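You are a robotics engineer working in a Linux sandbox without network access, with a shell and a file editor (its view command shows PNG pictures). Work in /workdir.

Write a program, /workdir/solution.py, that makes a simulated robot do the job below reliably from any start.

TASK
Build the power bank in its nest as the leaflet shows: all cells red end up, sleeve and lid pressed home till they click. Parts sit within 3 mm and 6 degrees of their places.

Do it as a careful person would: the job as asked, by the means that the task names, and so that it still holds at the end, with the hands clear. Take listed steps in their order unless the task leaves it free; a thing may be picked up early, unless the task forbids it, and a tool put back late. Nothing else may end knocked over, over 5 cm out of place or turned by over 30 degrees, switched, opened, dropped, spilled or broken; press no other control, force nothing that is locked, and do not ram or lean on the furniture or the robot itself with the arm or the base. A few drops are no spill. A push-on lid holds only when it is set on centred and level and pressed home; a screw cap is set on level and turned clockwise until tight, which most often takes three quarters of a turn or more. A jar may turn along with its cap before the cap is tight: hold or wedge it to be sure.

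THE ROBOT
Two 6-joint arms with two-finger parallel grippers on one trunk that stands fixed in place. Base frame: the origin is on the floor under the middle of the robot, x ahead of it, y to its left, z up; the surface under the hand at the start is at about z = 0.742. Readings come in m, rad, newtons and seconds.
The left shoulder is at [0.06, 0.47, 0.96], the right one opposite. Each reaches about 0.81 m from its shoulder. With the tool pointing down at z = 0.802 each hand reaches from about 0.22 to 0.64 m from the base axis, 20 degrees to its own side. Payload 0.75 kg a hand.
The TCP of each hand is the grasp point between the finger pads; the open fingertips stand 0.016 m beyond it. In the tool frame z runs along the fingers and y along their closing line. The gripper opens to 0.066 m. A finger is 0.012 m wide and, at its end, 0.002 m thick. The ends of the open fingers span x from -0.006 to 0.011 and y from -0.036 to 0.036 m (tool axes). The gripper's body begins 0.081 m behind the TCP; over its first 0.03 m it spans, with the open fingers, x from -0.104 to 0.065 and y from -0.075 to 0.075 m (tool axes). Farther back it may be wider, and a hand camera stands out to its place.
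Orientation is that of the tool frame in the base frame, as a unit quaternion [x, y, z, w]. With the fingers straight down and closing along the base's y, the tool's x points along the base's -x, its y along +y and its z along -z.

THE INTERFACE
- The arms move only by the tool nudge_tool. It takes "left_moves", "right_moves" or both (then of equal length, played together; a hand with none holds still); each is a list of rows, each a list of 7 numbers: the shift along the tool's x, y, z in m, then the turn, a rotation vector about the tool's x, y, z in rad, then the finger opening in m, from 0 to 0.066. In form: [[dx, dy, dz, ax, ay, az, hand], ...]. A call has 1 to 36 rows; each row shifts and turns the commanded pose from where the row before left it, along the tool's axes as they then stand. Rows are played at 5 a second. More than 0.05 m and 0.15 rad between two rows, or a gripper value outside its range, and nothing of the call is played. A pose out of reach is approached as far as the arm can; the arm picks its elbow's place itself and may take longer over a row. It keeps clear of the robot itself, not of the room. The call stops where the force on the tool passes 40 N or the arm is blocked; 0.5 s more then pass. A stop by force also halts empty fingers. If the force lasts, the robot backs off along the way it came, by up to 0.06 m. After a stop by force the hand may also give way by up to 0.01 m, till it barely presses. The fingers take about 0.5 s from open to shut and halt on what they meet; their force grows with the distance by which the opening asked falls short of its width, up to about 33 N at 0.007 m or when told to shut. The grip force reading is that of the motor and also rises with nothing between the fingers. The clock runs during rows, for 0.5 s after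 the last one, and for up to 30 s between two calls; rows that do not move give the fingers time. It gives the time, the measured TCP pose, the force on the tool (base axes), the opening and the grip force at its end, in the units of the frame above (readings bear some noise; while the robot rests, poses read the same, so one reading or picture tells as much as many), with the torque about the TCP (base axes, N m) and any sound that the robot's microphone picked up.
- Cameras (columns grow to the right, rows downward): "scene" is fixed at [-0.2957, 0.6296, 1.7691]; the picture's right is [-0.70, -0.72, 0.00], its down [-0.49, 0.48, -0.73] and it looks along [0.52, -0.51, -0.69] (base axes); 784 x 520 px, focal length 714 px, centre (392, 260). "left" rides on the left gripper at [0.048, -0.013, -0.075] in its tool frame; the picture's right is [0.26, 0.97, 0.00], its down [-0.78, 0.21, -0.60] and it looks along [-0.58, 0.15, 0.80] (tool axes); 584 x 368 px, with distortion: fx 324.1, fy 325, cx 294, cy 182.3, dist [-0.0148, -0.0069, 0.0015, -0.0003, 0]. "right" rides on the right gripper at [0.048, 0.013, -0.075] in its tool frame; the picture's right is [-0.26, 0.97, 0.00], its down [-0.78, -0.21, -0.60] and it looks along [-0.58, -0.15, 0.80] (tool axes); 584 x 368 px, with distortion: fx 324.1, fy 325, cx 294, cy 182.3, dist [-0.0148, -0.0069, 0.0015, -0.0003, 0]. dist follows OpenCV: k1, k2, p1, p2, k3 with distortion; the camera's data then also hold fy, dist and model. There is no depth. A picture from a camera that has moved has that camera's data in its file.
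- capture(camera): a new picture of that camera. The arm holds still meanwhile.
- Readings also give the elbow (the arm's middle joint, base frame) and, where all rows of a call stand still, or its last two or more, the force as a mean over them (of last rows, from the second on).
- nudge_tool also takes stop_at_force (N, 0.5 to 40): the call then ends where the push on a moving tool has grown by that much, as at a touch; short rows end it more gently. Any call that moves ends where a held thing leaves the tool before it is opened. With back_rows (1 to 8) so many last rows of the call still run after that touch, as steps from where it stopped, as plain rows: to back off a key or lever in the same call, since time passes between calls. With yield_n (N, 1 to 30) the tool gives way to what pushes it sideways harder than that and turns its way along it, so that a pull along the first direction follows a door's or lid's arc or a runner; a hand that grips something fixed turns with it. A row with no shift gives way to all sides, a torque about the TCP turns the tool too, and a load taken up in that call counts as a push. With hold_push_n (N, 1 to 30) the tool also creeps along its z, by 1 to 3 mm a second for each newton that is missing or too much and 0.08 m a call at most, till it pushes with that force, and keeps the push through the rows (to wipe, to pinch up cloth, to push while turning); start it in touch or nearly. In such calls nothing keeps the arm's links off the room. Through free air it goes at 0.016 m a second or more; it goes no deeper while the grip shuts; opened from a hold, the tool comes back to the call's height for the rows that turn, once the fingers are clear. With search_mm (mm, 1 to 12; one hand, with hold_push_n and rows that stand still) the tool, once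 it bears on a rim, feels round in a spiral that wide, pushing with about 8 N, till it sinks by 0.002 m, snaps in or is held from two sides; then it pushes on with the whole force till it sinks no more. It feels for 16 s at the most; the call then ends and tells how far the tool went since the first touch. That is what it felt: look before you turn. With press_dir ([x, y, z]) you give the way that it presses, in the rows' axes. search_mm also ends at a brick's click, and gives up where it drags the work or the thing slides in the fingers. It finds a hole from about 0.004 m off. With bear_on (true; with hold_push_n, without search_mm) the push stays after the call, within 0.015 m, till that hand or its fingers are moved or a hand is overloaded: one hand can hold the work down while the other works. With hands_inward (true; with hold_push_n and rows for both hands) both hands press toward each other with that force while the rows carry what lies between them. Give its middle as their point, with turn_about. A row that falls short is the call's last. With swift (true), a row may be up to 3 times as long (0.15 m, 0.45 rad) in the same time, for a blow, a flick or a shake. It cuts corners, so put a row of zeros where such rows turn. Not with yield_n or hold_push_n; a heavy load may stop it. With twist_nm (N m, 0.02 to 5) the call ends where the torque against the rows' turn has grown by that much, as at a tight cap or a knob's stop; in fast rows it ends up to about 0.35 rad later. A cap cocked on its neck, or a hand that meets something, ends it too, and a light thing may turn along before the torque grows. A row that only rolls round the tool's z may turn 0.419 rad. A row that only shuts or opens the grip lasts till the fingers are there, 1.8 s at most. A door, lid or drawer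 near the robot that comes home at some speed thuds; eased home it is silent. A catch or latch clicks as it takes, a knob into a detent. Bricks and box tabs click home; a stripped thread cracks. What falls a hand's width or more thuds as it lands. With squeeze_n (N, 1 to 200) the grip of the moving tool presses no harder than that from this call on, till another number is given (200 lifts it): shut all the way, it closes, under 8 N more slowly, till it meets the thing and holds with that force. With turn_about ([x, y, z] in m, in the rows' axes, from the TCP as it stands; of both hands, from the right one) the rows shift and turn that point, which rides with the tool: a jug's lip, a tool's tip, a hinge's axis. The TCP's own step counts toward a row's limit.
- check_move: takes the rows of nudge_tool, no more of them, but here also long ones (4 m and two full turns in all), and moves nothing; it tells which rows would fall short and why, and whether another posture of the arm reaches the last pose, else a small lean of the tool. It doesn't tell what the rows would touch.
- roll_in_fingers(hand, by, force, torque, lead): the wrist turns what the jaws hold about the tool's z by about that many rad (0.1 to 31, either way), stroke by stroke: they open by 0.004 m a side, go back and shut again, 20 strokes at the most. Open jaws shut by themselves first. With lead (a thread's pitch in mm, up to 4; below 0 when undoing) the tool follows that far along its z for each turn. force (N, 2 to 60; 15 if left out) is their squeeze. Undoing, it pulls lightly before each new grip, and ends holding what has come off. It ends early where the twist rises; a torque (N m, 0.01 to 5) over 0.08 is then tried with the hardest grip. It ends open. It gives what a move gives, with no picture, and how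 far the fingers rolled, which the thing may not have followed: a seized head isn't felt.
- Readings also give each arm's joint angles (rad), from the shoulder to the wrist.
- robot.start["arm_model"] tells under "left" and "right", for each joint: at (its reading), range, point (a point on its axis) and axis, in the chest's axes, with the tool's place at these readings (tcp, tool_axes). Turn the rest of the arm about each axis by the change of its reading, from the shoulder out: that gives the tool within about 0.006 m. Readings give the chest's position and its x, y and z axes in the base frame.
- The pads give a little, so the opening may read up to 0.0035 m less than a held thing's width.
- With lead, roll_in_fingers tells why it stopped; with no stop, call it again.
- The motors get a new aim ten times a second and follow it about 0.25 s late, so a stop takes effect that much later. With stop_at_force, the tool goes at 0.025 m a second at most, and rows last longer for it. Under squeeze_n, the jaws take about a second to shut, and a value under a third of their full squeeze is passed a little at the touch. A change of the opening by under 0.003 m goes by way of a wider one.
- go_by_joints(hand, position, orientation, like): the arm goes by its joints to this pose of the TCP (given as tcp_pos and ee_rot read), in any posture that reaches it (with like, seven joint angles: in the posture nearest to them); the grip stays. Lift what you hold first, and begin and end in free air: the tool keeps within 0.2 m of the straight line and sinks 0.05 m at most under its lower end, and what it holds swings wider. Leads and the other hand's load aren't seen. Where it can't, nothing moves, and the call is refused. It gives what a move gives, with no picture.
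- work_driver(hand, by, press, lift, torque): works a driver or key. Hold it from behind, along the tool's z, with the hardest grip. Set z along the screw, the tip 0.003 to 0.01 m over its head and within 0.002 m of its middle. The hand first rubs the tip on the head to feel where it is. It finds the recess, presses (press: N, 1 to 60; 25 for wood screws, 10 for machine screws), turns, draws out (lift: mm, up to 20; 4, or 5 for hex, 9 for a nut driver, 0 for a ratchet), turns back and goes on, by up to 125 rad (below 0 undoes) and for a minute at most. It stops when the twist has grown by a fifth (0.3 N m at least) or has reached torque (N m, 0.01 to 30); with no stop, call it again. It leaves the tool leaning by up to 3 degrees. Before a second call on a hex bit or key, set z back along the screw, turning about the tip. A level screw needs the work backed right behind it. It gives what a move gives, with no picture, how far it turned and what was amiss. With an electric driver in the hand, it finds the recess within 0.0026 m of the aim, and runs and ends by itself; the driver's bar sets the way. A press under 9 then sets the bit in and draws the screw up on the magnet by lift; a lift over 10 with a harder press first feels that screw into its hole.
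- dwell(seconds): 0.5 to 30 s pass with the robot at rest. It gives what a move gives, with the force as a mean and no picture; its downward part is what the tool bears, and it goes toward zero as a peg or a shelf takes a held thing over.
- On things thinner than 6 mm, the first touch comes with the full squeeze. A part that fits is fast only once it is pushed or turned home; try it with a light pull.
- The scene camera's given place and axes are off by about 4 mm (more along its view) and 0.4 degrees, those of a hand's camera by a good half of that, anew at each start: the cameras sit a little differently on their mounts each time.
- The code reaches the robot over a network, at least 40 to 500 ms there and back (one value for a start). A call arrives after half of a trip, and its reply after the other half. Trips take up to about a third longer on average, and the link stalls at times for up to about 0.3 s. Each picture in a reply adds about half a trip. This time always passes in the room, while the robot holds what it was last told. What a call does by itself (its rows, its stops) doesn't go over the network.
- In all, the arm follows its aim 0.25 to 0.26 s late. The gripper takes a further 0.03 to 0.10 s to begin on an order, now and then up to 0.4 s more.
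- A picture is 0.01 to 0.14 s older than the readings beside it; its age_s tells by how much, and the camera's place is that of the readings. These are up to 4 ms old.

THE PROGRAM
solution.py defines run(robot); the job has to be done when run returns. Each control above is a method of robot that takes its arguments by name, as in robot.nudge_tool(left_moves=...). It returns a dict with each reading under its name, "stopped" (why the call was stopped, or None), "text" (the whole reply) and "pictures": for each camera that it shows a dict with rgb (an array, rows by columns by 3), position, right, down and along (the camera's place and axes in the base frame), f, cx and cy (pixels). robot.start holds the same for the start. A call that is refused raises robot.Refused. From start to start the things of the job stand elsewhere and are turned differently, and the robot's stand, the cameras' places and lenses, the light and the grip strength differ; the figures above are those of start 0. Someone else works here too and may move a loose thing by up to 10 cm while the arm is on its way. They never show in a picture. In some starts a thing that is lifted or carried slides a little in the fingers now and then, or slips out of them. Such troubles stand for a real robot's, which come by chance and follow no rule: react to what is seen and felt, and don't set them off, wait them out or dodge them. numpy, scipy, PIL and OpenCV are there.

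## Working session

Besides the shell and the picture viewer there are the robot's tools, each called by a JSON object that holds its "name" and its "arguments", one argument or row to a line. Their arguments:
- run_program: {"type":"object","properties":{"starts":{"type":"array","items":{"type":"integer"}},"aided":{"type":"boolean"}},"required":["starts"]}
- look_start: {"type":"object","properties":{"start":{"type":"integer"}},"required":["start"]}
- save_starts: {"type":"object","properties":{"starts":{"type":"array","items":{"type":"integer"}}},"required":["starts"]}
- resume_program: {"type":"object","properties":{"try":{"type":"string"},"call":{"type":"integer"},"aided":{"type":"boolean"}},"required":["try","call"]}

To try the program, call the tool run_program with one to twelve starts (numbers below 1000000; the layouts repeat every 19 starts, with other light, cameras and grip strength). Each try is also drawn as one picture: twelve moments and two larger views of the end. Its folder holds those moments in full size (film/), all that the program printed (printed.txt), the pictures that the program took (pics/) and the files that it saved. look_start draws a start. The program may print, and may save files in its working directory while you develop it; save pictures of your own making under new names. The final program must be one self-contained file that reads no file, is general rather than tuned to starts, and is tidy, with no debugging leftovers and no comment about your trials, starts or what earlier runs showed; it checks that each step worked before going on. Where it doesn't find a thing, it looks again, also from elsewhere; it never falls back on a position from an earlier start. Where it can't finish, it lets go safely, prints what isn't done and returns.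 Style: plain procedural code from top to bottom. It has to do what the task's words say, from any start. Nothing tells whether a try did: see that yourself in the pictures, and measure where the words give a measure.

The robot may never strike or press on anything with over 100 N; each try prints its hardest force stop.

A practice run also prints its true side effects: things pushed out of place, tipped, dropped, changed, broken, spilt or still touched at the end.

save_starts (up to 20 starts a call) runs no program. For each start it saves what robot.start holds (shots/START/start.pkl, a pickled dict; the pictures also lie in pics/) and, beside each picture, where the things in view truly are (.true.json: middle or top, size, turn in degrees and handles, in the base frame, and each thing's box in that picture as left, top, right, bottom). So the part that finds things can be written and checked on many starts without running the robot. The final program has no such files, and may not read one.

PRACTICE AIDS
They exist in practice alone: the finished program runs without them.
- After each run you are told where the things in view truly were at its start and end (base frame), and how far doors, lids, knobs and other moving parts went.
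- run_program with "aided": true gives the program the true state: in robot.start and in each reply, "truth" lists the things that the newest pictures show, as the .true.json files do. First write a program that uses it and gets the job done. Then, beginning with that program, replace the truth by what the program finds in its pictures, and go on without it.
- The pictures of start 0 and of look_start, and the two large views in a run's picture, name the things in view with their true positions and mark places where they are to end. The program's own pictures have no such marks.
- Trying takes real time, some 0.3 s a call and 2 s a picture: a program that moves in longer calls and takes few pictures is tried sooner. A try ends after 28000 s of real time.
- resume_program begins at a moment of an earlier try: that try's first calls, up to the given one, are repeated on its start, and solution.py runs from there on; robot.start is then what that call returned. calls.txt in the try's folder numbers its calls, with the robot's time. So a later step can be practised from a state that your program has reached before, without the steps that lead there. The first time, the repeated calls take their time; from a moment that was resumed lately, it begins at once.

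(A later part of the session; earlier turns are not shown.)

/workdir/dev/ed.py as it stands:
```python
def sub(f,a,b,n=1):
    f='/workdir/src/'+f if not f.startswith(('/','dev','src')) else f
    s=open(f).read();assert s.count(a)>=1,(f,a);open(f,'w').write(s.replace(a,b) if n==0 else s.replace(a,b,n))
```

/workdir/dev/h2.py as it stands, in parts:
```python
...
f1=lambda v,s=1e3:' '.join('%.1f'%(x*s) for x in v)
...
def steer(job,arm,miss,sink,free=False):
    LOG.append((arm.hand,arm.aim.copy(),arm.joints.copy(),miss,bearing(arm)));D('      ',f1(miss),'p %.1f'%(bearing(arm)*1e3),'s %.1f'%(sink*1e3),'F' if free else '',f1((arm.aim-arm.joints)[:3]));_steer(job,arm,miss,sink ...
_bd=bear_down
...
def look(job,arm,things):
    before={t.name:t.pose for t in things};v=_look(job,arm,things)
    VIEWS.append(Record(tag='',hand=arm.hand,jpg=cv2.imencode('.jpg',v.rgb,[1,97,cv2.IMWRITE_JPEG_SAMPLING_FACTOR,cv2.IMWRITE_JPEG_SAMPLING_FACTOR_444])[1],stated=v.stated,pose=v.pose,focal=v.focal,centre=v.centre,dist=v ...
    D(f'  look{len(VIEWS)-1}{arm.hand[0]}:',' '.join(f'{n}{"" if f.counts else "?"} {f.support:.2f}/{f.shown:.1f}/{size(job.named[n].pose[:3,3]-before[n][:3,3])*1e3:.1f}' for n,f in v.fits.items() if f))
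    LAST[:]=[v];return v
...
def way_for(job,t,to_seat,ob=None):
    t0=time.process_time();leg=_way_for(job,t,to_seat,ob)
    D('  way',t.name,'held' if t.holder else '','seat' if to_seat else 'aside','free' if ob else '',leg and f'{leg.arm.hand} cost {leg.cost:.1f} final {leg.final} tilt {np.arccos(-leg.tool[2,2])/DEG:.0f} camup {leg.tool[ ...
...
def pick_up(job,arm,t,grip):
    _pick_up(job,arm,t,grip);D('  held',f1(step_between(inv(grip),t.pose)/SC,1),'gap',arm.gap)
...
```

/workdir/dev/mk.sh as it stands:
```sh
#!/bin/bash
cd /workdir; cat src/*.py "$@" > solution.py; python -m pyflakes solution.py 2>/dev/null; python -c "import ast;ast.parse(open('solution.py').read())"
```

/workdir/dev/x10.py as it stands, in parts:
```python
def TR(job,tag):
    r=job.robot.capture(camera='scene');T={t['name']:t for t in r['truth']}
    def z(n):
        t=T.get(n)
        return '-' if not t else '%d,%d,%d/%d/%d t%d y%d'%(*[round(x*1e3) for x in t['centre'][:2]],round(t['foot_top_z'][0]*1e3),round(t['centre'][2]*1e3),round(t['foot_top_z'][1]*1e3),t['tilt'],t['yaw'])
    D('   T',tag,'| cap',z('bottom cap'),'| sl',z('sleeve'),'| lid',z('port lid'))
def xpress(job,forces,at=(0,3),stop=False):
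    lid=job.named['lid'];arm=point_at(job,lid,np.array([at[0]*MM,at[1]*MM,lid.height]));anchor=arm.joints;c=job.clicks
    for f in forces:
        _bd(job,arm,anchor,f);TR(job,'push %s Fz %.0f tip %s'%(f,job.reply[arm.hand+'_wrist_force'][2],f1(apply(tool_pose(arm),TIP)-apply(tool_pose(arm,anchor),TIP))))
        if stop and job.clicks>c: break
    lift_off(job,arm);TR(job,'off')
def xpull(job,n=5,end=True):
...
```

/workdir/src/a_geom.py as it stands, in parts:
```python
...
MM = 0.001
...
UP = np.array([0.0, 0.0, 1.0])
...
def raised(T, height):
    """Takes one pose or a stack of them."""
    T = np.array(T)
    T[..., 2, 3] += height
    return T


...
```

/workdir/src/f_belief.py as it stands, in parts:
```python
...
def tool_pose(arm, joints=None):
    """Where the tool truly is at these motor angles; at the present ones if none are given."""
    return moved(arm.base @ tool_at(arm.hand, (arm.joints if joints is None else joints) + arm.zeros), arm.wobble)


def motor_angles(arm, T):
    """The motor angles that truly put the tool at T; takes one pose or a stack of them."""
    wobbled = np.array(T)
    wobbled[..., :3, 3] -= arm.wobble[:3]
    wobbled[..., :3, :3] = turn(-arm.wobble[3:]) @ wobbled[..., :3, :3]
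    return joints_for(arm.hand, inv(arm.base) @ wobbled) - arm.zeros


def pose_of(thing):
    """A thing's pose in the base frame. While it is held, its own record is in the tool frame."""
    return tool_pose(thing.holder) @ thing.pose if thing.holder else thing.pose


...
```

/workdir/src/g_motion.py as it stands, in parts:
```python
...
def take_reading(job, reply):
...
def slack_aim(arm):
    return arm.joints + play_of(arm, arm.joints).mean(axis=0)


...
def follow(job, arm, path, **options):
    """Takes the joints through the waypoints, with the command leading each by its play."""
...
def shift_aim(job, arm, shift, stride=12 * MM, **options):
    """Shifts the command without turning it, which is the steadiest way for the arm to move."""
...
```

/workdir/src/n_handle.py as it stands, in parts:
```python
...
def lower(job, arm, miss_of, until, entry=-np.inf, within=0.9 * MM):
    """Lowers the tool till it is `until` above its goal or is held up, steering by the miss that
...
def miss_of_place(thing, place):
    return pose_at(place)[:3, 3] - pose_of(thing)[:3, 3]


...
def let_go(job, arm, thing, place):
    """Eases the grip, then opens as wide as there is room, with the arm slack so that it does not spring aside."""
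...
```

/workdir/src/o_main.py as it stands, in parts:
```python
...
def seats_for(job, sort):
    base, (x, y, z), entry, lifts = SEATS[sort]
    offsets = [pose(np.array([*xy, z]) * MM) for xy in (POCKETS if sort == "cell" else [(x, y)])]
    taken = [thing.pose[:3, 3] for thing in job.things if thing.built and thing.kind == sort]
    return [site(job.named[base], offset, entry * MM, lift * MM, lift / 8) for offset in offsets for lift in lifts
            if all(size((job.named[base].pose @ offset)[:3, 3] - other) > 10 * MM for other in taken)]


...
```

```bash
cd /workdir; grep -E " T |heard|!!" runs/051_start52/dbg.txt | cut -c1-200
```

```text
[830]    T start | cap 450,0,748/755/761 t0 y-90 | sl 450,0,756/795/835 t0 y-89 | lid 450,0,832/839/845 t0 y-89
[839]    T push 1.5 Fz 6 tip -0.0 0.0 -0.1 | cap 450,0,748/755/761 t0 y-90 | sl 450,0,756/795/835 t0 y-89 | lid 450,0,832/839/845 t0 y-89
[841]    T push 2 Fz 6 tip 0.1 0.0 -0.2 | cap 450,0,748/755/761 t0 y-90 | sl 450,0,756/795/835 t0 y-89 | lid 450,0,832/839/845 t0 y-89
[843]    T push 3.5 Fz 8 tip 0.2 0.0 -0.3 | cap 450,0,748/755/761 t0 y-90 | sl 450,0,756/795/835 t0 y-89 | lid 450,0,832/839/845 t0 y-89
[845]    T push 5 Fz 11 tip 0.3 0.0 -0.4 | cap 450,0,748/755/761 t0 y-90 | sl 450,0,756/795/835 t0 y-89 | lid 450,0,832/839/845 t0 y-89
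[847]    T push 7 Fz 12 tip 0.2 0.0 -0.5 | cap 450,0,748/755/761 t0 y-90 | sl 450,0,756/795/835 t0 y-89 | lid 450,0,832/839/845 t0 y-89
[849]    T push 9 Fz 16 tip 0.4 0.0 -0.7 | cap 450,0,748/755/761 t0 y-90 | sl 450,0,756/795/835 t0 y-89 | lid 450,0,832/839/845 t0 y-89
[851]    T push 11 Fz 17 tip 0.6 0.1 -0.9 | cap 450,0,748/755/761 t0 y-90 | sl 450,0,756/795/835 t0 y-89 | lid 451,0,832/839/845 t0 y-89
[853]    T push 13 Fz 19 tip 0.7 0.1 -0.9 | cap 450,0,748/755/761 t0 y-90 | sl 450,0,756/795/835 t0 y-89 | lid 451,0,832/839/845 t0 y-89
[855]    T push 15 Fz 24 tip 0.9 0.2 -0.9 | cap 450,0,748/755/761 t0 y-90 | sl 451,0,756/795/835 t0 y-89 | lid 451,1,832/839/845 t0 y-89
[856]    heard pop
[857]    T push 17 Fz 26 tip 1.1 0.4 -1.3 | cap 451,0,748/755/761 t0 y-90 | sl 451,0,755/795/835 t0 y-89 | lid 451,1,832/838/845 t0 y-89
[859]    T push 20 Fz 28 tip 1.0 0.5 -1.4 | cap 451,0,748/754/761 t0 y-90 | sl 451,0,756/795/835 t0 y-89 | lid 451,1,832/838/845 t0 y-89
[861]    T push 23 Fz 33 tip 1.0 0.4 -1.3 | cap 451,0,748/754/761 t0 y-90 | sl 451,0,755/795/835 t0 y-89 | lid 451,1,832/838/845 t0 y-89
[866]    T off | cap 451,0,748/755/761 t0 y-90 | sl 451,1,756/795/835 t0 y-89 | lid 451,1,832/839/845 t0 y-89
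[877]    T push 1.5 Fz 6 tip 0.2 0.2 -0.1 | cap 450,0,748/755/761 t0 y-90 | sl 450,1,756/795/835 t0 y-90 | lid 450,1,832/839/845 t0 y-90
[879]    T push 2 Fz 8 tip 0.1 0.1 -0.1 | cap 451,0,748/755/761 t0 y-90 | sl 450,1,756/795/835 t0 y-90 | lid 450,1,832/839/845 t0 y-90
[881]    T push 3.5 Fz 7 tip 0.1 0.1 -0.1 | cap 450,0,748/755/761 t0 y-90 | sl 450,1,756/795/835 t0 y-90 | lid 450,1,832/838/845 t0 y-90
[883]    T push 5 Fz 10 tip 0.2 0.1 -0.2 | cap 450,0,748/755/761 t0 y-90 | sl 450,1,756/795/835 t0 y-90 | lid 450,1,832/838/845 t0 y-90
[885]    T push 7 Fz 11 tip 0.2 0.1 -0.3 | cap 450,0,748/755/761 t0 y-90 | sl 450,1,756/795/835 t0 y-90 | lid 450,1,832/838/845 t0 y-90
[887]    T push 9 Fz 16 tip 0.5 0.2 -0.4 | cap 451,1,748/755/761 t0 y-90 | sl 450,1,756/795/835 t0 y-90 | lid 450,1,832/838/845 t0 y-90
[892]    T off | cap 451,1,748/755/761 t0 y-90 | sl 450,1,756/795/835 t0 y-90 | lid 450,1,832/839/845 t0 y-90
[905]    T gripped | cap 450,1,748/755/761 t0 y-90 | sl 450,1,756/795/835 t0 y-90 | lid 450,2,832/839/846 t0 y-90
[907]    T up 0 | cap 450,1,748/755/761 t0 y-90 | sl 449,1,756/796/835 t0 y-90 | lid 449,1,832/839/846 t0 y-90
[909]    T up 1 | cap 449,1,748/755/761 t0 y-90 | sl 449,1,758/798/837 t0 y-90 | lid 449,1,834/841/848 t0 y-90
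[911]    T up 2 | cap 449,1,748/755/762 t1 y-90 | sl 449,1,761/800/840 t0 y-90 | lid 449,2,837/844/850 t0 y-90
[913]    T up 3 | cap 449,1,748/755/761 t0 y-90 | sl 447,3,762/802/842 t1 y-90 | lid 447,3,838/845/853 t1 y-90
[915]    T up 4 | cap 449,1,748/755/761 t0 y-90 | sl 447,3,765/805/845 t1 y-90 | lid 448,2,841/849/856 t1 y-90
[915] !! left []
[915] !! <pop> | calls 915 views 4 cpu 4
```

```bash
cd /workdir; cat > dev/x11.py <<'EOF'
def finish(job):
    take_reading(job,job.robot.start);job.popped=True
    for arm in job.arms.values(): arm.aim_known=False;arm.aim=slack_aim(arm)
    TR(job,'start')
    lid=job.named['lid'];lid.built=False;leg=way_for(job,lid,False);keep=globals()['rise'];place=seats_for(job,'lid')[0]
    def rise2(job,arm,h): raise KeyError('end')
    globals()['rise']=rise2
    try: pick_up(job,leg.arm,lid,leg.grip)
    except KeyError: pass
    globals()['rise']=keep;arm=leg.arm
    TR(job,'gripped');p0=pose_of(lid)[:3,3];q0=arm.joints
    for h in (1,2,3):
        for k in range(4):
            m=p0+UP*h*MM-pose_of(lid)[:3,3]
            if m[2]<0.3*MM: break
            if h==1 and k==0: follow(job,arm,[motor_angles(arm,raised(tool_pose(arm),1.5*MM))])
            else: steer(job,arm,m,-2*MM)
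        TR(job,'lifted %s lead %s'%(f1(pose_of(lid)[:3,3]-p0),f1(arm.aim-arm.joints)))
    anchor=q0;c=job.clicks
    for f in (1,1.5,2,3,4,5,6,7,8):
        _bd(job,arm,anchor,f);TR(job,'push %s %s'%(f,f1(pose_of(lid)[:3,3]-p0)))
        if job.clicks>c: break
    lid.built=True;let_go(job,arm,lid,place);TR(job,'let go');look(job,arm,[lid])
    xpull(job)
EOF
dev/mk.sh dev/h2.py dev/state48.py dev/x10.py dev/x11.py
```

```text
(no output)
```

{"name": "resume_program", "arguments": {
  "try": "051_start52",
  "call": 891,
  "aided": true
}}

```text
start 52: the program ran to its end; ended at 1269 s after 73 calls; force stops 0; side effects: wb lid is still touched; picture: runs/052_start52/film.png
truly, at the start (base frame, m): bottom cap middle [0.35, 0.066, 0.749], turned 158.0 degrees; green contact board middle [0.464, -0.172, 0.756], turned -91.0 degrees; cell cage middle [0.316, 0.276, 0.782], turned -110.0 degrees; cell middle [0.338, 0.376, 0.774], turned -140.0 degrees; cell middle [0.465, 0.305, 0.779], turned -50.0 degrees; cell middle [0.33, 0.205, 0.774], turned 128.0 degrees; cell middle [0.56, 0.248, 0.749], turned 87.0 degrees; cell middle [0.328, 0.153, 0.774], turned -123.0 degrees; cell middle [0.412, 0.063, 0.756], turned -12.0 degrees; blue contact board middle [0.463, -0.272, 0.759], turned -91.0 degrees; red control board middle [0.461, -0.372, 0.76], turned -91.0 degrees; power button middle [0.357, -0.181, 0.748], turned 125.0 degrees; sleeve middle [0.323, -0.094, 0.781], turned -55.0 degrees; port lid middle [0.35, -0.362, 0.749], turned 4.0 degrees; board rest middle [0.463, -0.272, 0.748], turned -91.0 degrees; leaflet middle [0.622, -0.008, 0.873], turned -92.0 degrees
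truly, at the end (base frame, m): bottom cap middle [0.45, 0.0, 0.755], turned -90.0 degrees; red control board middle [0.449, 0.0, 0.836], turned -89.0 degrees; power button middle [0.437, 0.0, 0.84], turned 12.0 degrees; sleeve middle [0.448, 0.002, 0.805], turned -90.0 degrees; port lid middle [0.448, 0.002, 0.848], turned -90.0 degrees; leaflet middle [0.622, -0.008, 0.873], turned -92.0 degrees; cell stand middle [0.464, 0.245, 0.753], turned -90.0 degrees; board rest middle [0.463, -0.272, 0.748], turned -91.0 degrees; charger middle [0.293, -0.675, 0.753], turned -90.0 degrees; cable box middle [0.39, -0.675, 0.749], turned -92.0 degrees
left []
 | calls 902 views 5 cpu 5
```

```bash
cd /workdir; grep -E " T |heard|!!" runs/052_start52/dbg.txt | cut -c1-200
```

```text
[830]    T start | cap 451,1,748/755/761 t0 y-90 | sl 450,1,756/795/835 t0 y-90 | lid 450,1,832/839/845 t0 y-90
[845]    T gripped | cap 450,0,748/755/761 t0 y-90 | sl 450,1,756/795/835 t0 y-90 | lid 450,1,832/839/845 t0 y-90
[850]    T lifted -1.5 0.5 0.6 lead -1.2 -13.1 -14.2 -3.1 10.7 -4.8 | cap 449,1,748/755/762 t0 y-90 | sl 449,1,756/796/835 t0 y-90 | lid 449,1,832/839/846 t0 y-90
[852]    T lifted -1.1 0.0 4.0 lead 2.6 -11.7 -11.6 -4.6 6.0 0.7 | cap 449,1,748/755/761 t0 y-90 | sl 449,1,759/799/839 t0 y-90 | lid 449,1,835/842/849 t0 y-90
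[853]    T lifted -1.1 0.0 4.0 lead 2.6 -11.7 -11.6 -4.6 6.0 0.7 | cap 449,1,748/755/761 t0 y-90 | sl 449,1,759/799/839 t0 y-90 | lid 449,1,835/842/849 t0 y-90
[855]    T push 1 -0.6 -0.5 -0.2 | cap 450,0,748/755/761 t0 y-90 | sl 449,0,756/795/835 t0 y-90 | lid 450,0,832/838/845 t0 y-90
[857]    T push 1.5 -0.3 -0.8 -0.2 | cap 450,0,748/755/761 t0 y-90 | sl 450,0,756/795/835 t0 y-90 | lid 450,0,832/838/845 t0 y-90
[859]    T push 2 -0.3 -0.8 -0.2 | cap 450,0,748/755/761 t0 y-90 | sl 450,0,756/795/835 t0 y-90 | lid 450,0,832/838/845 t0 y-90
[861]    T push 3 -0.2 -0.8 -0.2 | cap 450,0,748/755/761 t0 y-90 | sl 450,0,756/795/835 t0 y-90 | lid 450,0,832/838/845 t0 y-90
[863]    T push 4 -0.1 -0.9 -0.3 | cap 450,0,748/755/761 t0 y-90 | sl 450,0,756/795/835 t0 y-90 | lid 450,0,832/838/845 t0 y-90
[865]    T push 5 -0.1 -0.9 -0.3 | cap 450,0,748/755/761 t0 y-90 | sl 450,0,756/795/835 t0 y-90 | lid 450,0,832/838/845 t0 y-90
[867]    T push 6 -0.0 -0.9 -0.3 | cap 450,0,748/755/761 t0 y-90 | sl 450,0,756/795/835 t0 y-90 | lid 450,0,832/838/845 t0 y-90
[869]    T push 7 0.2 -0.9 -0.3 | cap 450,0,748/755/761 t0 y-90 | sl 450,0,756/795/835 t0 y-90 | lid 450,0,832/838/845 t0 y-90
[871]    T push 8 0.2 -0.9 -0.3 | cap 450,0,748/755/761 t0 y-90 | sl 450,0,756/795/835 t0 y-90 | lid 450,0,832/838/845 t0 y-90
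[878]    T let go | cap 450,0,748/755/761 t0 y-90 | sl 450,0,756/795/835 t0 y-90 | lid 450,0,832/839/845 t0 y-90
[892]    T gripped | cap 450,0,748/755/761 t0 y-90 | sl 450,0,756/795/835 t0 y-90 | lid 450,0,832/839/845 t0 y-90
[894]    T up 0 | cap 450,0,748/755/761 t0 y-90 | sl 450,0,758/797/837 t0 y-90 | lid 450,0,834/841/847 t0 y-90
[896]    T up 1 | cap 450,0,748/755/761 t0 y-90 | sl 449,0,759/799/839 t0 y-90 | lid 450,1,835/842/849 t0 y-90
[898]    T up 2 | cap 450,0,748/755/761 t0 y-90 | sl 449,0,763/803/843 t1 y-90 | lid 449,1,839/846/853 t1 y-90
[900]    T up 3 | cap 450,0,748/755/761 t0 y-90 | sl 448,1,764/804/845 t1 y-90 | lid 449,1,840/848/855 t1 y-90
[902]    T up 4 | cap 450,0,748/755/761 t0 y-90 | sl 448,2,765/805/846 t1 y-90 | lid 448,2,841/848/856 t1 y-90
[902] !! left []
[902] !!  | calls 902 views 5 cpu 5
```

```bash
cd /workdir; for r in 041 042; do echo "## $r"; grep -E "TRUE|heard|push|==|Setback|LID|  at " runs/${r}_start52/dbg.txt | grep -v TEXT | sed -e 's/ lead .*//' -e 's/0\.\([0-9][0-9][0-9]\)/\1/g' | cut -c1-140; done
```

```text
## 041
[791] == lid at 358.6 -357.3 748.4 yaw 6 tilt 0 right final True t 1105
[820]   at -0.2 -0.7 2.9 -0.1 -0.2 -0.0 lift 0025 p -4.1
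[826]   LID rests -0.1 -0.3 2.1 -0.1 1.5 0.1
[827]    TRUE before cap [0.45, 0.0, 755] t0 [748, 761] | board [0.45, -001, 836] t0 [831, 841] | button [439, -001, 0.84] t0 [835, 846] | s
[833]    heard pop
[837]       push 1 448.4 8.8 850.0 p 2.9 F 8.5 7.7 7.6
[838]    TRUE 1 cap [451, 0.0, 755] t0 [748, 761] | board [458, 004, 836] t0 [831, 842] | button [447, 003, 841] t7 [834, 848] | sleeve [453
[839]       push 1.5 446.8 8.0 849.9 p 3.8 F 8.3 7.7 8.4
[840]    TRUE 1.5 cap [451, 0.0, 755] t0 [748, 761] | board [457, 003, 836] t0 [831, 842] | button [446, 002, 841] t9 [834, 848] | sleeve [4
[841]       push 2 445.2 6.8 849.7 p 4.8 F -0.8 -0.8 8.8
[842]    TRUE 2 cap [451, 0.0, 755] t0 [748, 761] | board [454, 002, 836] t0 [831, 841] | button [443, 001, 841] t10 [834, 848] | sleeve [45
[843]       push 3.5 443.8 5.9 849.6 p 8.0 F 6.5 6.5 11.2
[844]    TRUE 3.5 cap [451, 0.0, 755] t0 [748, 761] | board [454, 002, 836] t0 [831, 841] | button [443, 0.0, 841] t12 [834, 848] | sleeve [
[845]       push 5 443.0 4.6 849.1 p 10.6 F 5.9 5.4 10.6
[846]    TRUE 5 cap [451, 0.0, 755] t0 [748, 761] | board [453, 001, 836] t0 [831, 841] | button [442, -001, 841] t15 [834, 849] | sleeve [4
[847]       push 7 441.6 2.8 848.3 p 14.4 F 0.7 1.2 14.2
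[848]    TRUE 7 cap [451, 0.0, 755] t0 [748, 761] | board [452, 0.0, 836] t0 [831, 841] | button [441, -002, 841] t21 [833, 849] | sleeve [4
[849]       push 9 440.6 0.8 848.0 p 18.8 F 0.2 -0.9 14.4
[850]    TRUE 9 cap [451, 0.0, 755] t0 [748, 761] | board [451, 0.0, 836] t1 [831, 841] | button [439, -004, 842] t30 [833, 0.85] | sleeve [
[851]       push 11 439.3 0.1 848.2 p 23.1 F 6.5 6.8 17.1
[852]    TRUE 11 cap [451, 0.0, 755] t0 [748, 761] | board [449, -001, 836] t2 [831, 842] | button [438, -004, 842] t30 [833, 0.85] | sleeve
[853]       push 13 439.0 -0.1 848.1 p 26.8 F 6.9 6.9 19.7
[854]    TRUE 13 cap [451, 0.0, 755] t0 [748, 761] | board [449, -001, 836] t2 [831, 842] | button [438, -004, 842] t29 [833, 0.85] | sleeve
[855]       push 15 438.2 -0.3 848.2 p 30.8 F 0.7 1.4 21.6
[856]    TRUE 15 cap [451, 0.0, 755] t0 [748, 761] | board [448, -001, 837] t2 [831, 842] | button [437, -004, 842] t29 [833, 0.85] | sleeve
[860]    TRUE off cap [0.45, 0.0, 755] t0 [748, 761] | board [0.45, -001, 836] t0 [831, 841] | button [438, -001, 0.84] t0 [835, 846] | slee
[860] !! Setback: there is no click.
[863] == lid at 451.2 7.9 840.7 yaw -89 tilt 0 left final True t 1181
[873]    heard snap
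[891]   at 0.7 0.2 2.5 0.2 0.3 -0.4 lift 0025 p -0.9
[893]    heard snap
## 042
[791] == lid at 358.6 -357.3 748.4 yaw 6 tilt 0 right final True t 1105
[822]   at -0.0 -0.7 2.6 -0.2 -0.1 -0.1 lift 0025 p -3.3
[828]   LID rests 0.2 -0.1 1.8 -0.1 1.3 -0.0
[829]    TRUE before cap [0.45, 0.0, 755] t0 | sleeve [0.45, 0.0, 795] t0 | lid [0.45, -001, 839] t0
[842]    at 454.0 6.8 849.9 z [ 0.08  0.48 -0.87] y [ 0.98 -0.18 -0.01] right
[843]       push 1 453.4 5.9 849.0 p 2.0 F 11.7 12.2 4.9
[844]    TRUE 1 cap [449, -001, 755] t0 | sleeve [449, -001, 795] t0 | lid [449, -001, 839] t0
[845]       push 1.5 453.1 5.4 849.0 p 3.9 F 13.7 12.7 6.1
[846]    TRUE 1.5 cap [449, -001, 755] t0 | sleeve [449, -001, 795] t0 | lid [449, -001, 839] t1
[847]       push 2 452.9 5.5 848.9 p 5.0 F 12.5 12.8 6.7
[848]    TRUE 2 cap [449, -001, 755] t0 | sleeve [449, -001, 795] t0 | lid [449, -001, 838] t0
[849]       push 3.5 452.6 5.3 848.9 p 8.1 F 12.9 13.1 7.8
[850]    TRUE 3.5 cap [449, -001, 755] t0 | sleeve [449, -001, 795] t0 | lid [449, -002, 838] t1
[851]       push 5 452.4 5.0 848.9 p 11.3 F 12.0 11.1 8.7
[852]    TRUE 5 cap [449, -001, 755] t0 | sleeve [449, -001, 795] t0 | lid [448, -002, 838] t1
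[853]       push 7 452.5 4.9 848.5 p 15.1 F 9.1 9.5 12.2
[854]    TRUE 7 cap [449, -001, 755] t0 | sleeve [449, -001, 795] t0 | lid [448, -002, 838] t1
[855]    heard snap, pop
[855]       push 9 452.3 4.6 847.5 p 18.6 F 7.2 8.3 13.4
[856]    TRUE 9 cap [449, -001, 755] t0 | sleeve [449, -001, 795] t1 | lid [448, -002, 837] t1
[857]       push 11 452.3 4.5 847.4 p 23.8 F 11.4 11.6 16.3
[858]    TRUE 11 cap [449, -001, 755] t0 | sleeve [449, -001, 795] t1 | lid [448, -002, 837] t1
[859]       push 13 452.4 4.6 847.3 p 27.7 F 12.7 11.5 18.2
[860]    TRUE 13 cap [449, -001, 755] t0 | sleeve [449, -001, 795] t1 | lid [448, -002, 837] t1
[861]       push 15 452.4 4.5 847.5 p 32.3 F 9.3 9.2 21.3
[862]    TRUE 15 cap [449, -001, 755] t0 | sleeve [449, -001, 795] t1 | lid [448, -002, 837] t1
[866]    TRUE off cap [449, -001, 755] t0 | sleeve [449, -001, 795] t0 | lid [449, -001, 837] t0
[866] !! Setback: there is no click.
```

```bash
cd /workdir; for r in 039_start51 039_start41 039_start53 039_start52; do echo "## $r"; sed -n '/== sleeve/,$p' runs/$r/dbg.txt | grep -E "heard|push|==|Setback|LID|  at " | sed -e 's/ lead .*//' | cut -c1-110; done
```

```text
## 039_start51
[901] == sleeve at 445.6 -425.7 781.0 yaw -100 tilt 0 right final True t 1308
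[961]   at -0.1 0.3 1.5 1.0 -1.7 0.6 lift 0.002 p 0.4
[962]       push 1 -0.1 0.3 1.0 3.6 1.9 -179.7 p 3.0 F -5.7 -1.8 5.6
[963]    heard snap
[963]       push 1.5 -0.6 0.8 0.6 3.5 1.8 -179.8 p 4.1 F 4.7 2.9 6.4
[964]       push 2 -0.4 0.5 0.6 3.7 1.5 -179.9 p 5.5 F 11.2 4.1 9.3
[965]       push 3.5 -0.3 0.4 0.5 -3.7 -1.4 179.9 p 8.6 F -6.3 -3.1 8.1
[966]       push 5 -0.3 0.1 0.4 -3.3 -1.0 179.8 p 11.9 F -9.6 -3.9 10.2
[967]       push 7 -0.1 0.1 0.3 -3.0 -0.7 179.8 p 16.0 F -7.6 -2.3 11.0
[968]       push 9 -0.1 0.1 0.3 -2.9 -0.7 179.8 p 20.3 F 5.5 2.8 13.4
[975] == lid at 443.1 -282.0 748.6 yaw -115 tilt 0 right final True t 1392
[1024]   at -0.2 -0.3 1.7 -0.5 0.6 -0.0 lift 0.002 p 0.7
[1025]       push 1 -0.1 -0.3 1.2 -0.6 0.4 -0.0 p 3.2 F 1.7 1.6 7.9
[1026]       push 1.5 -0.1 -0.4 1.2 -0.7 0.4 -0.1 p 4.8 F -4.6 -0.6 6.6
[1027]       push 2 -0.0 -0.6 1.0 -0.7 0.5 -0.2 p 5.7 F 14.5 7.1 9.5
[1028]       push 3.5 -0.0 -0.8 0.8 -0.7 0.4 -0.2 p 8.9 F 9.3 4.8 9.6
[1029]       push 5 -0.3 -0.9 0.9 -0.8 0.5 -0.3 p 12.3 F -9.1 -4.7 9.0
[1030]    heard snap
[1030]       push 7 -0.4 -0.6 -0.0 -0.9 0.3 -0.1 p 15.5 F -3.9 -0.6 9.4
[1031]       push 9 -0.4 -0.6 -0.1 -1.0 0.3 -0.2 p 20.5 F 7.9 5.6 14.9
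## 039_start41
[929] == sleeve at 383.1 -370.6 781.5 yaw 127 tilt 0 right final True t 1302
[988]   at 0.9 1.2 2.2 0.2 -0.3 -0.7 lift 0.002 p 1.5
[989]       push 1 1.0 1.0 1.9 -0.8 0.3 179.3 p 2.8 F 11.6 8.1 7.4
[990]    heard snap
[990]       push 1.5 0.9 -0.7 0.9 -0.8 0.4 179.2 p 3.1 F 10.7 7.1 8.4
[991]       push 2 0.8 -0.7 0.9 -0.8 0.4 179.2 p 5.1 F 3.5 3.1 8.0
[992]       push 3.5 0.8 -0.8 0.9 -0.9 0.4 179.1 p 8.2 F 11.7 7.5 11.2
[993]       push 5 0.8 -0.8 0.9 -0.9 0.4 179.1 p 11.2 F 4.9 3.4 12.9
[994]       push 7 0.9 -0.7 0.9 -1.0 0.4 179.1 p 15.3 F 6.4 3.8 15.4
[995]       push 9 0.8 -0.7 0.8 -1.0 0.5 179.1 p 19.4 F 7.2 4.4 17.7
[1002] == lid at 382.3 -36.7 748.3 yaw -89 tilt 0 right final True t 1382
[1041]   at 0.5 0.1 2.1 -0.4 0.1 0.1 lift 0.002 p 0.1
[1042]       push 1 0.3 0.0 1.7 -0.2 0.0 -0.1 p 2.6 F 9.1 6.7 7.0
[1043]       push 1.5 0.2 0.0 1.6 -0.2 0.0 -0.0 p 4.0 F 7.1 6.0 7.3
[1044]       push 2 0.1 -0.1 1.6 -0.2 0.0 -0.0 p 5.2 F 10.8 7.6 9.4
[1045]       push 3.5 0.2 0.0 1.5 -0.1 -0.2 -0.0 p 8.1 F 4.6 1.8 11.0
[1046]       push 5 -0.1 -0.1 1.5 -0.1 -0.1 -0.1 p 11.3 F 11.2 7.5 13.0
[1047]    heard snap
[1047]       push 7 -0.3 -0.3 0.9 -0.1 -0.1 -0.1 p 14.8 F 2.8 1.8 13.5
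[1048]       push 9 -0.2 -0.4 0.8 -0.1 -0.2 -0.2 p 19.3 F 12.1 8.5 17.2
## 039_start53
[835] == sleeve at 357.2 -57.2 781.3 yaw 103 tilt 0 right final True t 1243
[886]    heard snap
[890]   at 0.2 0.0 6.9 0.0 0.3 0.1 lift 0.002 p 4.0
[891]       push 1 0.1 -0.6 6.8 -0.5 0.4 -179.9 p 3.2 F 12.5 7.7 6.9
[892]       push 1.5 -0.3 -0.8 6.6 -0.4 0.1 -179.8 p 4.1 F 9.1 6.4 7.7
[893]       push 2 -0.4 -0.8 6.5 -0.4 0.1 -179.6 p 5.2 F 9.7 7.3 7.3
[894]       push 3.5 -0.5 -0.9 6.6 0.1 0.1 -179.5 p 8.5 F -3.9 -3.1 6.9
[895]       push 5 -0.7 -1.0 6.5 0.1 -0.0 -179.5 p 11.4 F 12.4 8.5 12.1
[896]       push 7 -0.7 -1.1 6.5 0.3 0.0 -179.5 p 15.5 F 5.0 4.0 12.8
[897]       push 9 -0.7 -1.2 6.5 0.3 0.0 -179.5 p 19.6 F 10.8 8.2 15.8
[904] == lid at 393.8 -242.7 748.5 yaw -56 tilt 0 right final True t 1331
[941]   at -0.4 0.7 2.2 -0.7 0.5 0.2 lift 0.002 p -2.7
[942]       push 1 -0.6 0.0 1.3 -0.8 0.6 0.3 p 2.4 F -3.8 -1.8 3.0
[943]       push 1.5 -0.8 -0.3 1.3 -1.1 0.6 0.4 p 4.4 F 8.5 7.5 6.5
[944]       push 2 -0.8 -0.4 1.0 -1.0 0.5 0.3 p 4.9 F 10.3 7.7 8.3
[945]       push 3.5 -0.8 -0.4 1.0 -0.9 0.3 0.2 p 8.4 F 6.4 5.6 9.4
[946]       push 5 -1.2 -0.8 1.0 -1.0 0.4 0.2 p 11.5 F 12.4 9.7 11.0
[947]    heard snap, pop
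[947]       push 7 -1.5 -0.9 0.4 -1.0 0.2 0.1 p 14.9 F -1.0 -0.8 9.0
[948]       push 9 -1.7 -1.1 0.0 -1.0 0.1 0.0 p 19.1 F -2.6 -1.3 11.0
[949]       push 12 -1.9 -1.2 -0.1 -1.0 0.1 -0.1 p 25.4 F -4.1 -0.9 14.6
[950]       push 15 -1.9 -1.5 -0.2 -1.0 -0.1 -0.1 p 31.4 F 13.8 11.3 21.7
[951]       push 18 -1.6 -1.5 -0.6 -1.0 -0.4 -0.1 p 36.9 F 11.0 9.0 24.8
[952]    heard snap
[952]       push 20 -1.4 -1.2 -0.8 -0.9 -0.8 -0.2 p 41.2 F 16.5 12.0 29.6
## 039_start52
[728] == sleeve at 325.4 -88.9 781.1 yaw 128 tilt 1 right final True t 1037
[777]   at 0.0 -0.5 1.7 -0.5 0.1 0.8 lift 0.002 p -0.6
[778]    heard snap
[778]       push 1 -0.1 -1.6 0.7 1.3 -1.8 -179.4 p 2.1 F 8.8 8.4 3.9
[779]       push 1.5 -0.5 -2.1 0.5 1.5 -1.7 -179.7 p 3.8 F 12.4 13.2 6.6
[780]       push 2 -0.6 -2.2 0.5 1.8 -1.6 -179.7 p 5.2 F 13.0 13.7 6.9
[781]       push 3.5 -0.6 -2.4 0.7 2.0 -1.4 -179.8 p 8.3 F 13.8 13.7 8.9
[782]       push 5 -0.5 -2.3 0.7 2.4 -1.3 -179.8 p 11.3 F 11.7 12.2 9.7
[783]       push 7 -0.6 -2.3 0.8 2.7 -1.1 -179.8 p 15.3 F 9.9 9.8 12.4
[784]       push 9 -0.5 -2.4 1.0 3.3 -1.1 -179.8 p 19.5 F 10.3 11.9 13.5
[791] == lid at 358.6 -357.3 748.4 yaw 6 tilt 0 right final True t 1105
[826]   at -0.1 0.8 2.2 -0.6 -0.0 0.0 lift 0.002 p 1.8
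[827]       push 1 -0.2 0.4 1.7 -0.4 -0.0 -0.0 p 2.7 F 8.9 8.5 5.9
[828]       push 1.5 -0.4 0.1 1.7 -0.4 0.1 -0.1 p 4.3 F 12.8 11.3 8.2
[829]       push 2 -0.7 -0.5 1.7 -0.4 -0.2 -0.1 p 5.3 F 12.4 11.5 7.7
[830]       push 3.5 -0.8 -0.8 1.7 -0.3 -0.2 -0.1 p 8.4 F 11.7 12.0 10.8
[831]       push 5 -0.6 -1.0 1.5 -0.2 -0.4 -0.2 p 11.2 F 4.7 6.2 9.3
[832]    heard snap, pop
[832]       push 7 -1.4 -1.3 1.1 -0.3 -0.4 -0.4 p 15.2 F 8.6 9.6 10.9
[833]       push 9 -1.5 -1.7 1.0 -0.3 -0.5 -0.6 p 19.6 F 10.8 10.2 13.8
[834]       push 12 -1.9 -1.9 0.8 -0.3 -0.5 -0.8 p 25.4 F 9.9 9.8 18.1
[835]       push 15 -1.7 -1.9 0.6 -0.2 -0.6 -1.1 p 31.6 F 12.8 12.3 23.0
[836]       push 18 -1.4 -2.0 0.4 -0.2 -0.8 -1.0 p 37.5 F 7.4 7.6 23.7
[837]       push 20 -1.1 -2.0 0.2 -0.2 -0.9 -1.0 p 41.6 F 10.7 10.6 26.7
```

```bash
cd /workdir; cat >> dev/x10.py <<'EOF'
def xgrip(job,t,deeper=0):
    t.built=False;leg=way_for(job,t,False);keep=globals()['rise']
    def rise2(job,arm,h): raise KeyError('end')
    globals()['rise']=rise2
    try: pick_up(job,leg.arm,t,raised(leg.grip,-deeper*MM))
    except KeyError: pass
    globals()['rise']=keep
    TR(job,'gripped');return leg.arm
def xlift(job,arm,t,h):
    p0=pose_of(t)[:3,3]
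    follow(job,arm,[motor_angles(arm,raised(tool_pose(arm),h*MM))],stride=3*MM,rest=1)
    TR(job,'lifted %s'%f1(pose_of(t)[:3,3]-p0))
def xgpress(job,arm,t,anchor,forces):
    c=job.clicks
    for f in forces:
        _bd(job,arm,anchor,f)
        if job.clicks>c: break
    TR(job,'pushed %s'%f)
def resync(job):
    take_reading(job,job.robot.start)
    for arm in job.arms.values(): arm.aim_known=False;arm.aim=slack_aim(arm)
EOF
cat > dev/x11.py <<'EOF'
def finish(job):
    resync(job);lid=job.named['lid'];lid.built=False;place=seats_for(job,'lid')[0]
    arm=xgrip(job,lid);q0=arm.joints;xlift(job,arm,lid,14)
    lower(job,arm,lambda:miss_of_place(lid,place),2.5*MM,8*MM);TR(job,'lowered')
    xgpress(job,arm,lid,arm.joints,(1,1.5,2,3,5,7,9,11))
    lid.built=True;let_go(job,arm,lid,place);TR(job,'let go');look(job,arm,[lid])
    arm=xgrip(job,lid,9)
    xgpress(job,arm,lid,arm.joints,(1,1.5,2,3,5,7,9,11))
    for k in range(4):
        shift_aim(job,arm,UP*9*MM);TR(job,'up %d'%k)
EOF
dev/mk.sh dev/h2.py dev/state48.py dev/x10.py dev/x11.py
```

```text
(no output)
```

{"name": "resume_program", "arguments": {
  "try": "051_start52",
  "call": 891,
  "aided": true
}}

```text
start 52: the program ran to its end; ended at 1287 s after 84 calls; force stops 0; side effects: wb sleeve is still touched; wb lid is still touched; picture: runs/053_start52/film.png
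truly, at the start (base frame, m): bottom cap middle [0.35, 0.066, 0.749], turned 158.0 degrees; green contact board middle [0.464, -0.172, 0.756], turned -91.0 degrees; cell cage middle [0.316, 0.276, 0.782], turned -110.0 degrees; cell middle [0.338, 0.376, 0.774], turned -140.0 degrees; cell middle [0.465, 0.305, 0.779], turned -50.0 degrees; cell middle [0.33, 0.205, 0.774], turned 128.0 degrees; cell middle [0.56, 0.248, 0.749], turned 87.0 degrees; cell middle [0.328, 0.153, 0.774], turned -123.0 degrees; cell middle [0.412, 0.063, 0.756], turned -12.0 degrees; blue contact board middle [0.463, -0.272, 0.759], turned -91.0 degrees; red control board middle [0.461, -0.372, 0.76], turned -91.0 degrees; power button middle [0.357, -0.181, 0.748], turned 125.0 degrees; sleeve middle [0.323, -0.094, 0.781], turned -55.0 degrees; port lid middle [0.35, -0.362, 0.749], turned 4.0 degrees; board rest middle [0.463, -0.272, 0.748], turned -91.0 degrees; leaflet middle [0.622, -0.008, 0.873], turned -92.0 degrees
truly, at the end (base frame, m): bottom cap middle [0.449, 0.001, 0.759], turned -90.0 degrees; red control board middle [0.449, 0.01, 0.84], turned -90.0 degrees; power button middle [0.437, 0.011, 0.844], turned 11.0 degrees; sleeve middle [0.449, 0.006, 0.8], turned -90.0 degrees; port lid middle [0.449, 0.011, 0.843], turned -90.0 degrees; leaflet middle [0.622, -0.008, 0.873], turned -92.0 degrees; cell stand middle [0.464, 0.245, 0.753], turned -90.0 degrees; board rest middle [0.463, -0.272, 0.748], turned -91.0 degrees; charger middle [0.293, -0.675, 0.753], turned -90.0 degrees; cable box middle [0.39, -0.675, 0.749], turned -92.0 degrees
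left []
<snap> <pop> | calls 913 views 5 cpu 4
```

```bash
cd /workdir; grep -E " T |heard|!!" runs/053_start52/dbg.txt | cut -c1-200
```

```text
[844]    T gripped | cap 450,0,748/755/761 t0 y-90 | sl 450,1,756/795/835 t0 y-90 | lid 450,1,832/839/845 t0 y-90
[846]    T lifted 0.7 -1.2 15.3 | cap 450,0,748/755/761 t0 y-90 | sl 451,-1,771/811/850 t1 y-90 | lid 451,0,847/854/861 t1 y-90
[865]    T lowered | cap 450,0,748/755/761 t0 y-90 | sl 449,0,756/797/838 t2 y-90 | lid 448,-1,832/840/848 t2 y-90
[874]    T pushed 11 | cap 450,0,748/755/761 t0 y-90 | sl 450,0,756/795/835 t1 y-89 | lid 449,0,832/838/845 t1 y-89
[881]    T let go | cap 450,0,748/755/761 t0 y-90 | sl 450,0,756/795/835 t0 y-89 | lid 450,0,832/839/845 t0 y-89
[895]    heard snap
[896]    T gripped | cap 450,0,748/755/761 t0 y-89 | sl 450,0,756/795/835 t0 y-89 | lid 450,0,832/839/845 t0 y-89
[905]    T pushed 11 | cap 450,0,748/755/761 t0 y-89 | sl 450,0,756/795/835 t0 y-89 | lid 450,0,832/839/845 t0 y-89
[907]    T up 0 | cap 450,0,748/755/761 t0 y-89 | sl 450,0,756/795/835 t0 y-89 | lid 450,1,832/839/845 t0 y-89
[909]    T up 1 | cap 449,1,748/755/763 t1 y-90 | sl 449,2,756/796/837 t1 y-90 | lid 449,3,832/839/847 t1 y-90
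[911]    T up 2 | cap 449,1,748/757/767 t4 y-90 | sl 449,4,756/798/840 t4 y-90 | lid 449,7,832/841/850 t4 y-90
[912]    heard pop
[913]    T up 3 | cap 449,1,748/759/770 t7 y-90 | sl 449,6,756/800/843 t7 y-90 | lid 449,11,832/843/853 t6 y-90
[913] !! left []
[913] !! <snap> <pop> | calls 913 views 5 cpu 4
```

```bash
cd /workdir; cat > dev/x11.py <<'EOF'
def finish(job):
    resync(job);lid=job.named['lid'];lid.built=False;place=seats_for(job,'lid')[0];lid.built=True
    xpress(job,(1.5,2,3.5,5,7,9,11),stop=True)
    sl=job.named['sleeve'];sl.built=False;sp=seats_for(job,'sleeve')[0]
    arm=xgrip(job,sl)
    xgpress(job,arm,sl,arm.joints,(1,1.5,2,3,5,7))
    sl.built=True;let_go(job,arm,sl,sp);TR(job,'let go');look(job,arm,[lid])
    xpress(job,(1.5,2,3.5,5,7,9),stop=True)
    xpull(job,4)
EOF
dev/mk.sh dev/h2.py dev/state46.py dev/x10.py dev/x11.py
```

```text
(no output)
```

{"name": "resume_program", "arguments": {
  "try": "046_start52",
  "call": 872,
  "aided": true
}}

```text
start 52: the program ran to its end; ended at 1234 s after 33 calls; force stops 0; side effects: none; picture: runs/054_start52/film.png
truly, at the start (base frame, m): bottom cap middle [0.35, 0.066, 0.749], turned 158.0 degrees; green contact board middle [0.464, -0.172, 0.756], turned -91.0 degrees; cell cage middle [0.316, 0.276, 0.782], turned -110.0 degrees; cell middle [0.338, 0.376, 0.774], turned -140.0 degrees; cell middle [0.465, 0.305, 0.779], turned -50.0 degrees; cell middle [0.33, 0.205, 0.774], turned 128.0 degrees; cell middle [0.56, 0.248, 0.749], turned 87.0 degrees; cell middle [0.328, 0.153, 0.774], turned -123.0 degrees; cell middle [0.412, 0.063, 0.756], turned -12.0 degrees; blue contact board middle [0.463, -0.272, 0.759], turned -91.0 degrees; red control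 board middle [0.461, -0.372, 0.76], turned -91.0 degrees; power button middle [0.357, -0.181, 0.748], turned 125.0 degrees; sleeve middle [0.323, -0.094, 0.781], turned -55.0 degrees; port lid middle [0.35, -0.362, 0.749], turned 4.0 degrees; board rest middle [0.463, -0.272, 0.748], turned -91.0 degrees; leaflet middle [0.622, -0.008, 0.873], turned -92.0 degrees
truly, at the end (base frame, m): bottom cap middle [0.45, 0.0, 0.755], turned -90.0 degrees; red control board middle [0.451, -0.001, 0.836], turned -89.0 degrees; power button middle [0.44, -0.001, 0.84], turned 12.0 degrees; sleeve middle [0.451, 0.0, 0.795], turned -90.0 degrees; port lid middle [0.451, 0.0, 0.837], turned -90.0 degrees; leaflet middle [0.622, -0.008, 0.873], turned -92.0 degrees; cell stand middle [0.464, 0.245, 0.753], turned -90.0 degrees; board rest middle [0.463, -0.272, 0.748], turned -91.0 degrees; charger middle [0.293, -0.675, 0.753], turned -90.0 degrees; cable box middle [0.39, -0.675, 0.749], turned -92.0 degrees
Traceback (most recent call last):
  File "solution.py", line 2504, in run
    finish(job);print('left',left)
    ~~~~~~^^^^^
  File "solution.py", line 2560, in finish
    arm=xgrip(job,sl)
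  File "solution.py", line 2539, in xgrip
    try: pick_up(job,leg.arm,t,raised(leg.grip,-deeper*MM))
         ~~~~~~~^^^^^^^^^^^^^^^^^^^^^^^^^^^^^^^^^^^^^^^^^^^
  File "solution.py", line 2446, in pick_up
    _pick_up(job,arm,t,grip);D('  held',f1(step_between(inv(grip),t.pose)/SC,1),'gap',arm.gap)
    ~~~~~~~~^^^^^^^^^^^^^^^^
  File "solution.py", line 1875, in pick_up
    check_table(job, arm, thing, close=True)
    ~~~~~~~~~~~^^^^^^^^^^^^^^^^^^^^^^^^^^^^^
  File "solution.py", line 1861, in check_table
    raise Trouble(f"the {other.kind} is not where it was")
<run_path>.Trouble: the sleeve is not where it was

 | calls 905 views 3 cpu 3
```

```bash
cd /workdir; grep -E " T |heard|!!|way" runs/054_start52/dbg.txt | cut -c1-170
```

```text
[882]    T push 1.5 Fz 5 tip 0.2 -0.0 -0.5 | cap 450,0,748/755/761 t0 y-90 | sl 451,0,756/795/835 t0 y-90 | lid 451,0,831/837/844 t0 y-89
[884]    T push 2 Fz 5 tip 0.1 0.0 -0.4 | cap 450,0,748/755/761 t0 y-90 | sl 451,0,756/795/835 t0 y-89 | lid 451,0,831/837/844 t0 y-89
[886]    T push 3.5 Fz 9 tip 0.4 -0.2 -0.7 | cap 450,0,748/755/761 t0 y-90 | sl 451,0,756/795/835 t0 y-90 | lid 451,0,831/837/844 t0 y-89
[888]    T push 5 Fz 10 tip 0.4 -0.2 -0.7 | cap 451,0,748/755/761 t0 y-90 | sl 451,0,756/795/835 t0 y-90 | lid 451,0,831/837/844 t0 y-90
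[890]    T push 7 Fz 12 tip 0.3 -0.3 -0.7 | cap 450,0,748/755/761 t0 y-90 | sl 451,0,756/795/835 t0 y-90 | lid 451,0,831/837/844 t0 y-90
[892]    T push 9 Fz 13 tip 0.3 -0.2 -0.9 | cap 450,0,748/755/761 t0 y-90 | sl 451,0,756/795/835 t0 y-90 | lid 451,0,831/837/844 t0 y-90
[894]    T push 11 Fz 17 tip 0.3 -0.2 -1.0 | cap 450,0,748/755/761 t0 y-90 | sl 451,0,756/795/835 t0 y-90 | lid 451,0,831/837/844 t0 y-89
[899]    T off | cap 450,0,748/755/761 t0 y-90 | sl 451,0,756/795/835 t0 y-90 | lid 451,0,831/837/844 t0 y-90
[899]   way sleeve  aside  left cost 2.1 final True tilt 20 camup True tip 0.0 0.0 56.7 lift 0 to 350.0 320.0 742.0 t 0.6
[905] !! Traceback (most recent call last):
[905] !!  | calls 905 views 3 cpu 3
```

```bash
cd /workdir; python - <<'EOF'
import sys;sys.path.insert(0,'dev')
from ed import sub
sub('dev/x10.py',"    t.built=False;leg=way_for(job,t,False);keep=globals()['rise']\n","    t.built=False;leg=way_for(job,t,False);keep=globals()['rise'];t.built=True\n")
sub('dev/x11.py',"    xpress(job,(1.5,2,3.5,5,7,9,11),stop=True)\n","")
EOF
dev/mk.sh dev/h2.py dev/state46.py dev/x10.py dev/x11.py
```

```text
(no output)
```

{"name": "resume_program", "arguments": {
  "try": "046_start52",
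  "call": 872,
  "aided": true
}}

```text
start 52: the program ran to its end; ended at 1277 s after 82 calls; force stops 0; side effects: wb sleeve is still touched; wb lid is still touched; picture: runs/055_start52/film.png
truly, at the start (base frame, m): bottom cap middle [0.35, 0.066, 0.749], turned 158.0 degrees; green contact board middle [0.464, -0.172, 0.756], turned -91.0 degrees; cell cage middle [0.316, 0.276, 0.782], turned -110.0 degrees; cell middle [0.338, 0.376, 0.774], turned -140.0 degrees; cell middle [0.465, 0.305, 0.779], turned -50.0 degrees; cell middle [0.33, 0.205, 0.774], turned 128.0 degrees; cell middle [0.56, 0.248, 0.749], turned 87.0 degrees; cell middle [0.328, 0.153, 0.774], turned -123.0 degrees; cell middle [0.412, 0.063, 0.756], turned -12.0 degrees; blue contact board middle [0.463, -0.272, 0.759], turned -91.0 degrees; red control board middle [0.461, -0.372, 0.76], turned -91.0 degrees; power button middle [0.357, -0.181, 0.748], turned 125.0 degrees; sleeve middle [0.323, -0.094, 0.781], turned -55.0 degrees; port lid middle [0.35, -0.362, 0.749], turned 4.0 degrees; board rest middle [0.463, -0.272, 0.748], turned -91.0 degrees; leaflet middle [0.622, -0.008, 0.873], turned -92.0 degrees
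truly, at the end (base frame, m): bottom cap middle [0.449, 0.001, 0.757], turned -90.0 degrees; red control board middle [0.448, 0.004, 0.838], turned -91.0 degrees; power button middle [0.437, 0.005, 0.843], turned 12.0 degrees; sleeve middle [0.449, 0.003, 0.798], turned -90.0 degrees; port lid middle [0.449, 0.004, 0.84], turned -90.0 degrees; leaflet middle [0.622, -0.008, 0.873], turned -92.0 degrees; cell stand middle [0.464, 0.245, 0.753], turned -90.0 degrees; board rest middle [0.463, -0.272, 0.748], turned -91.0 degrees; charger middle [0.293, -0.675, 0.753], turned -90.0 degrees; cable box middle [0.39, -0.675, 0.749], turned -92.0 degrees
left []
<snap> | calls 954 views 6 cpu 5
```

```bash
cd /workdir; grep -E " T |heard|!!|way" runs/055_start52/dbg.txt | cut -c1-170
```

```text
[872]   way sleeve  aside  left cost 2.1 final True tilt 20 camup True tip 0.0 0.0 56.7 lift 0 to 350.0 320.0 742.0 t 0.7
[886]    heard snap
[887]    T gripped | cap 450,0,748/755/761 t0 y-90 | sl 450,0,756/795/835 t0 y-90 | lid 450,0,831/837/844 t0 y-90
[894]    T pushed 7 | cap 450,0,748/755/761 t0 y-90 | sl 450,0,756/795/835 t0 y-90 | lid 450,0,831/837/844 t0 y-90
[901]    T let go | cap 450,0,748/755/761 t0 y-90 | sl 450,0,756/795/835 t0 y-90 | lid 450,0,831/837/844 t0 y-90
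[915]    T push 1.5 Fz 5 tip 0.4 0.0 -1.1 | cap 450,0,748/755/761 t0 y-90 | sl 450,0,756/795/835 t0 y-90 | lid 450,0,831/837/844 t0 y-90
[917]    T push 2 Fz 6 tip 0.5 -0.0 -1.3 | cap 450,0,748/755/761 t0 y-90 | sl 450,0,756/795/835 t0 y-90 | lid 450,0,831/837/844 t0 y-90
[919]    T push 3.5 Fz 10 tip 0.6 -0.2 -1.4 | cap 450,0,748/755/761 t0 y-90 | sl 450,0,756/795/835 t0 y-90 | lid 450,0,831/837/844 t0 y-90
[921]    T push 5 Fz 12 tip 0.8 -0.1 -1.5 | cap 450,0,748/755/761 t0 y-90 | sl 450,0,756/795/835 t0 y-90 | lid 450,0,831/837/844 t0 y-90
[923]    T push 7 Fz 12 tip 0.5 0.0 -1.6 | cap 450,0,748/755/761 t0 y-90 | sl 450,0,756/795/835 t0 y-90 | lid 450,0,831/837/844 t0 y-90
[925]    T push 9 Fz 14 tip 0.7 -0.1 -1.7 | cap 450,0,748/755/761 t0 y-90 | sl 450,0,756/795/835 t0 y-90 | lid 450,0,831/837/844 t0 y-90
[930]    T off | cap 450,0,748/755/761 t0 y-90 | sl 450,0,756/795/835 t0 y-90 | lid 450,0,831/837/844 t0 y-90
[930]   way lid  aside  left cost 2.3 final True tilt 20 camup True tip 0.0 0.0 7.2 lift 0 to 350.0 270.0 742.0 t 0.5
[946]    T gripped | cap 450,0,748/755/761 t0 y-90 | sl 450,0,756/795/835 t0 y-90 | lid 450,0,831/837/844 t0 y-90
[948]    T up 0 | cap 450,0,748/755/761 t0 y-89 | sl 450,0,756/795/835 t0 y-90 | lid 450,0,831/837/844 t0 y-90
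[950]    T up 1 | cap 450,0,748/755/762 t0 y-90 | sl 449,1,756/796/835 t0 y-90 | lid 449,1,831/838/844 t0 y-90
[952]    T up 2 | cap 449,1,748/756/763 t1 y-90 | sl 449,2,756/796/837 t1 y-90 | lid 449,3,831/838/846 t1 y-90
[954]    T up 3 | cap 449,1,749/757/765 t3 y-90 | sl 449,3,757/798/839 t3 y-90 | lid 449,4,832/840/848 t2 y-90
[954] !! left []
[954] !! <snap> | calls 954 views 6 cpu 5
```

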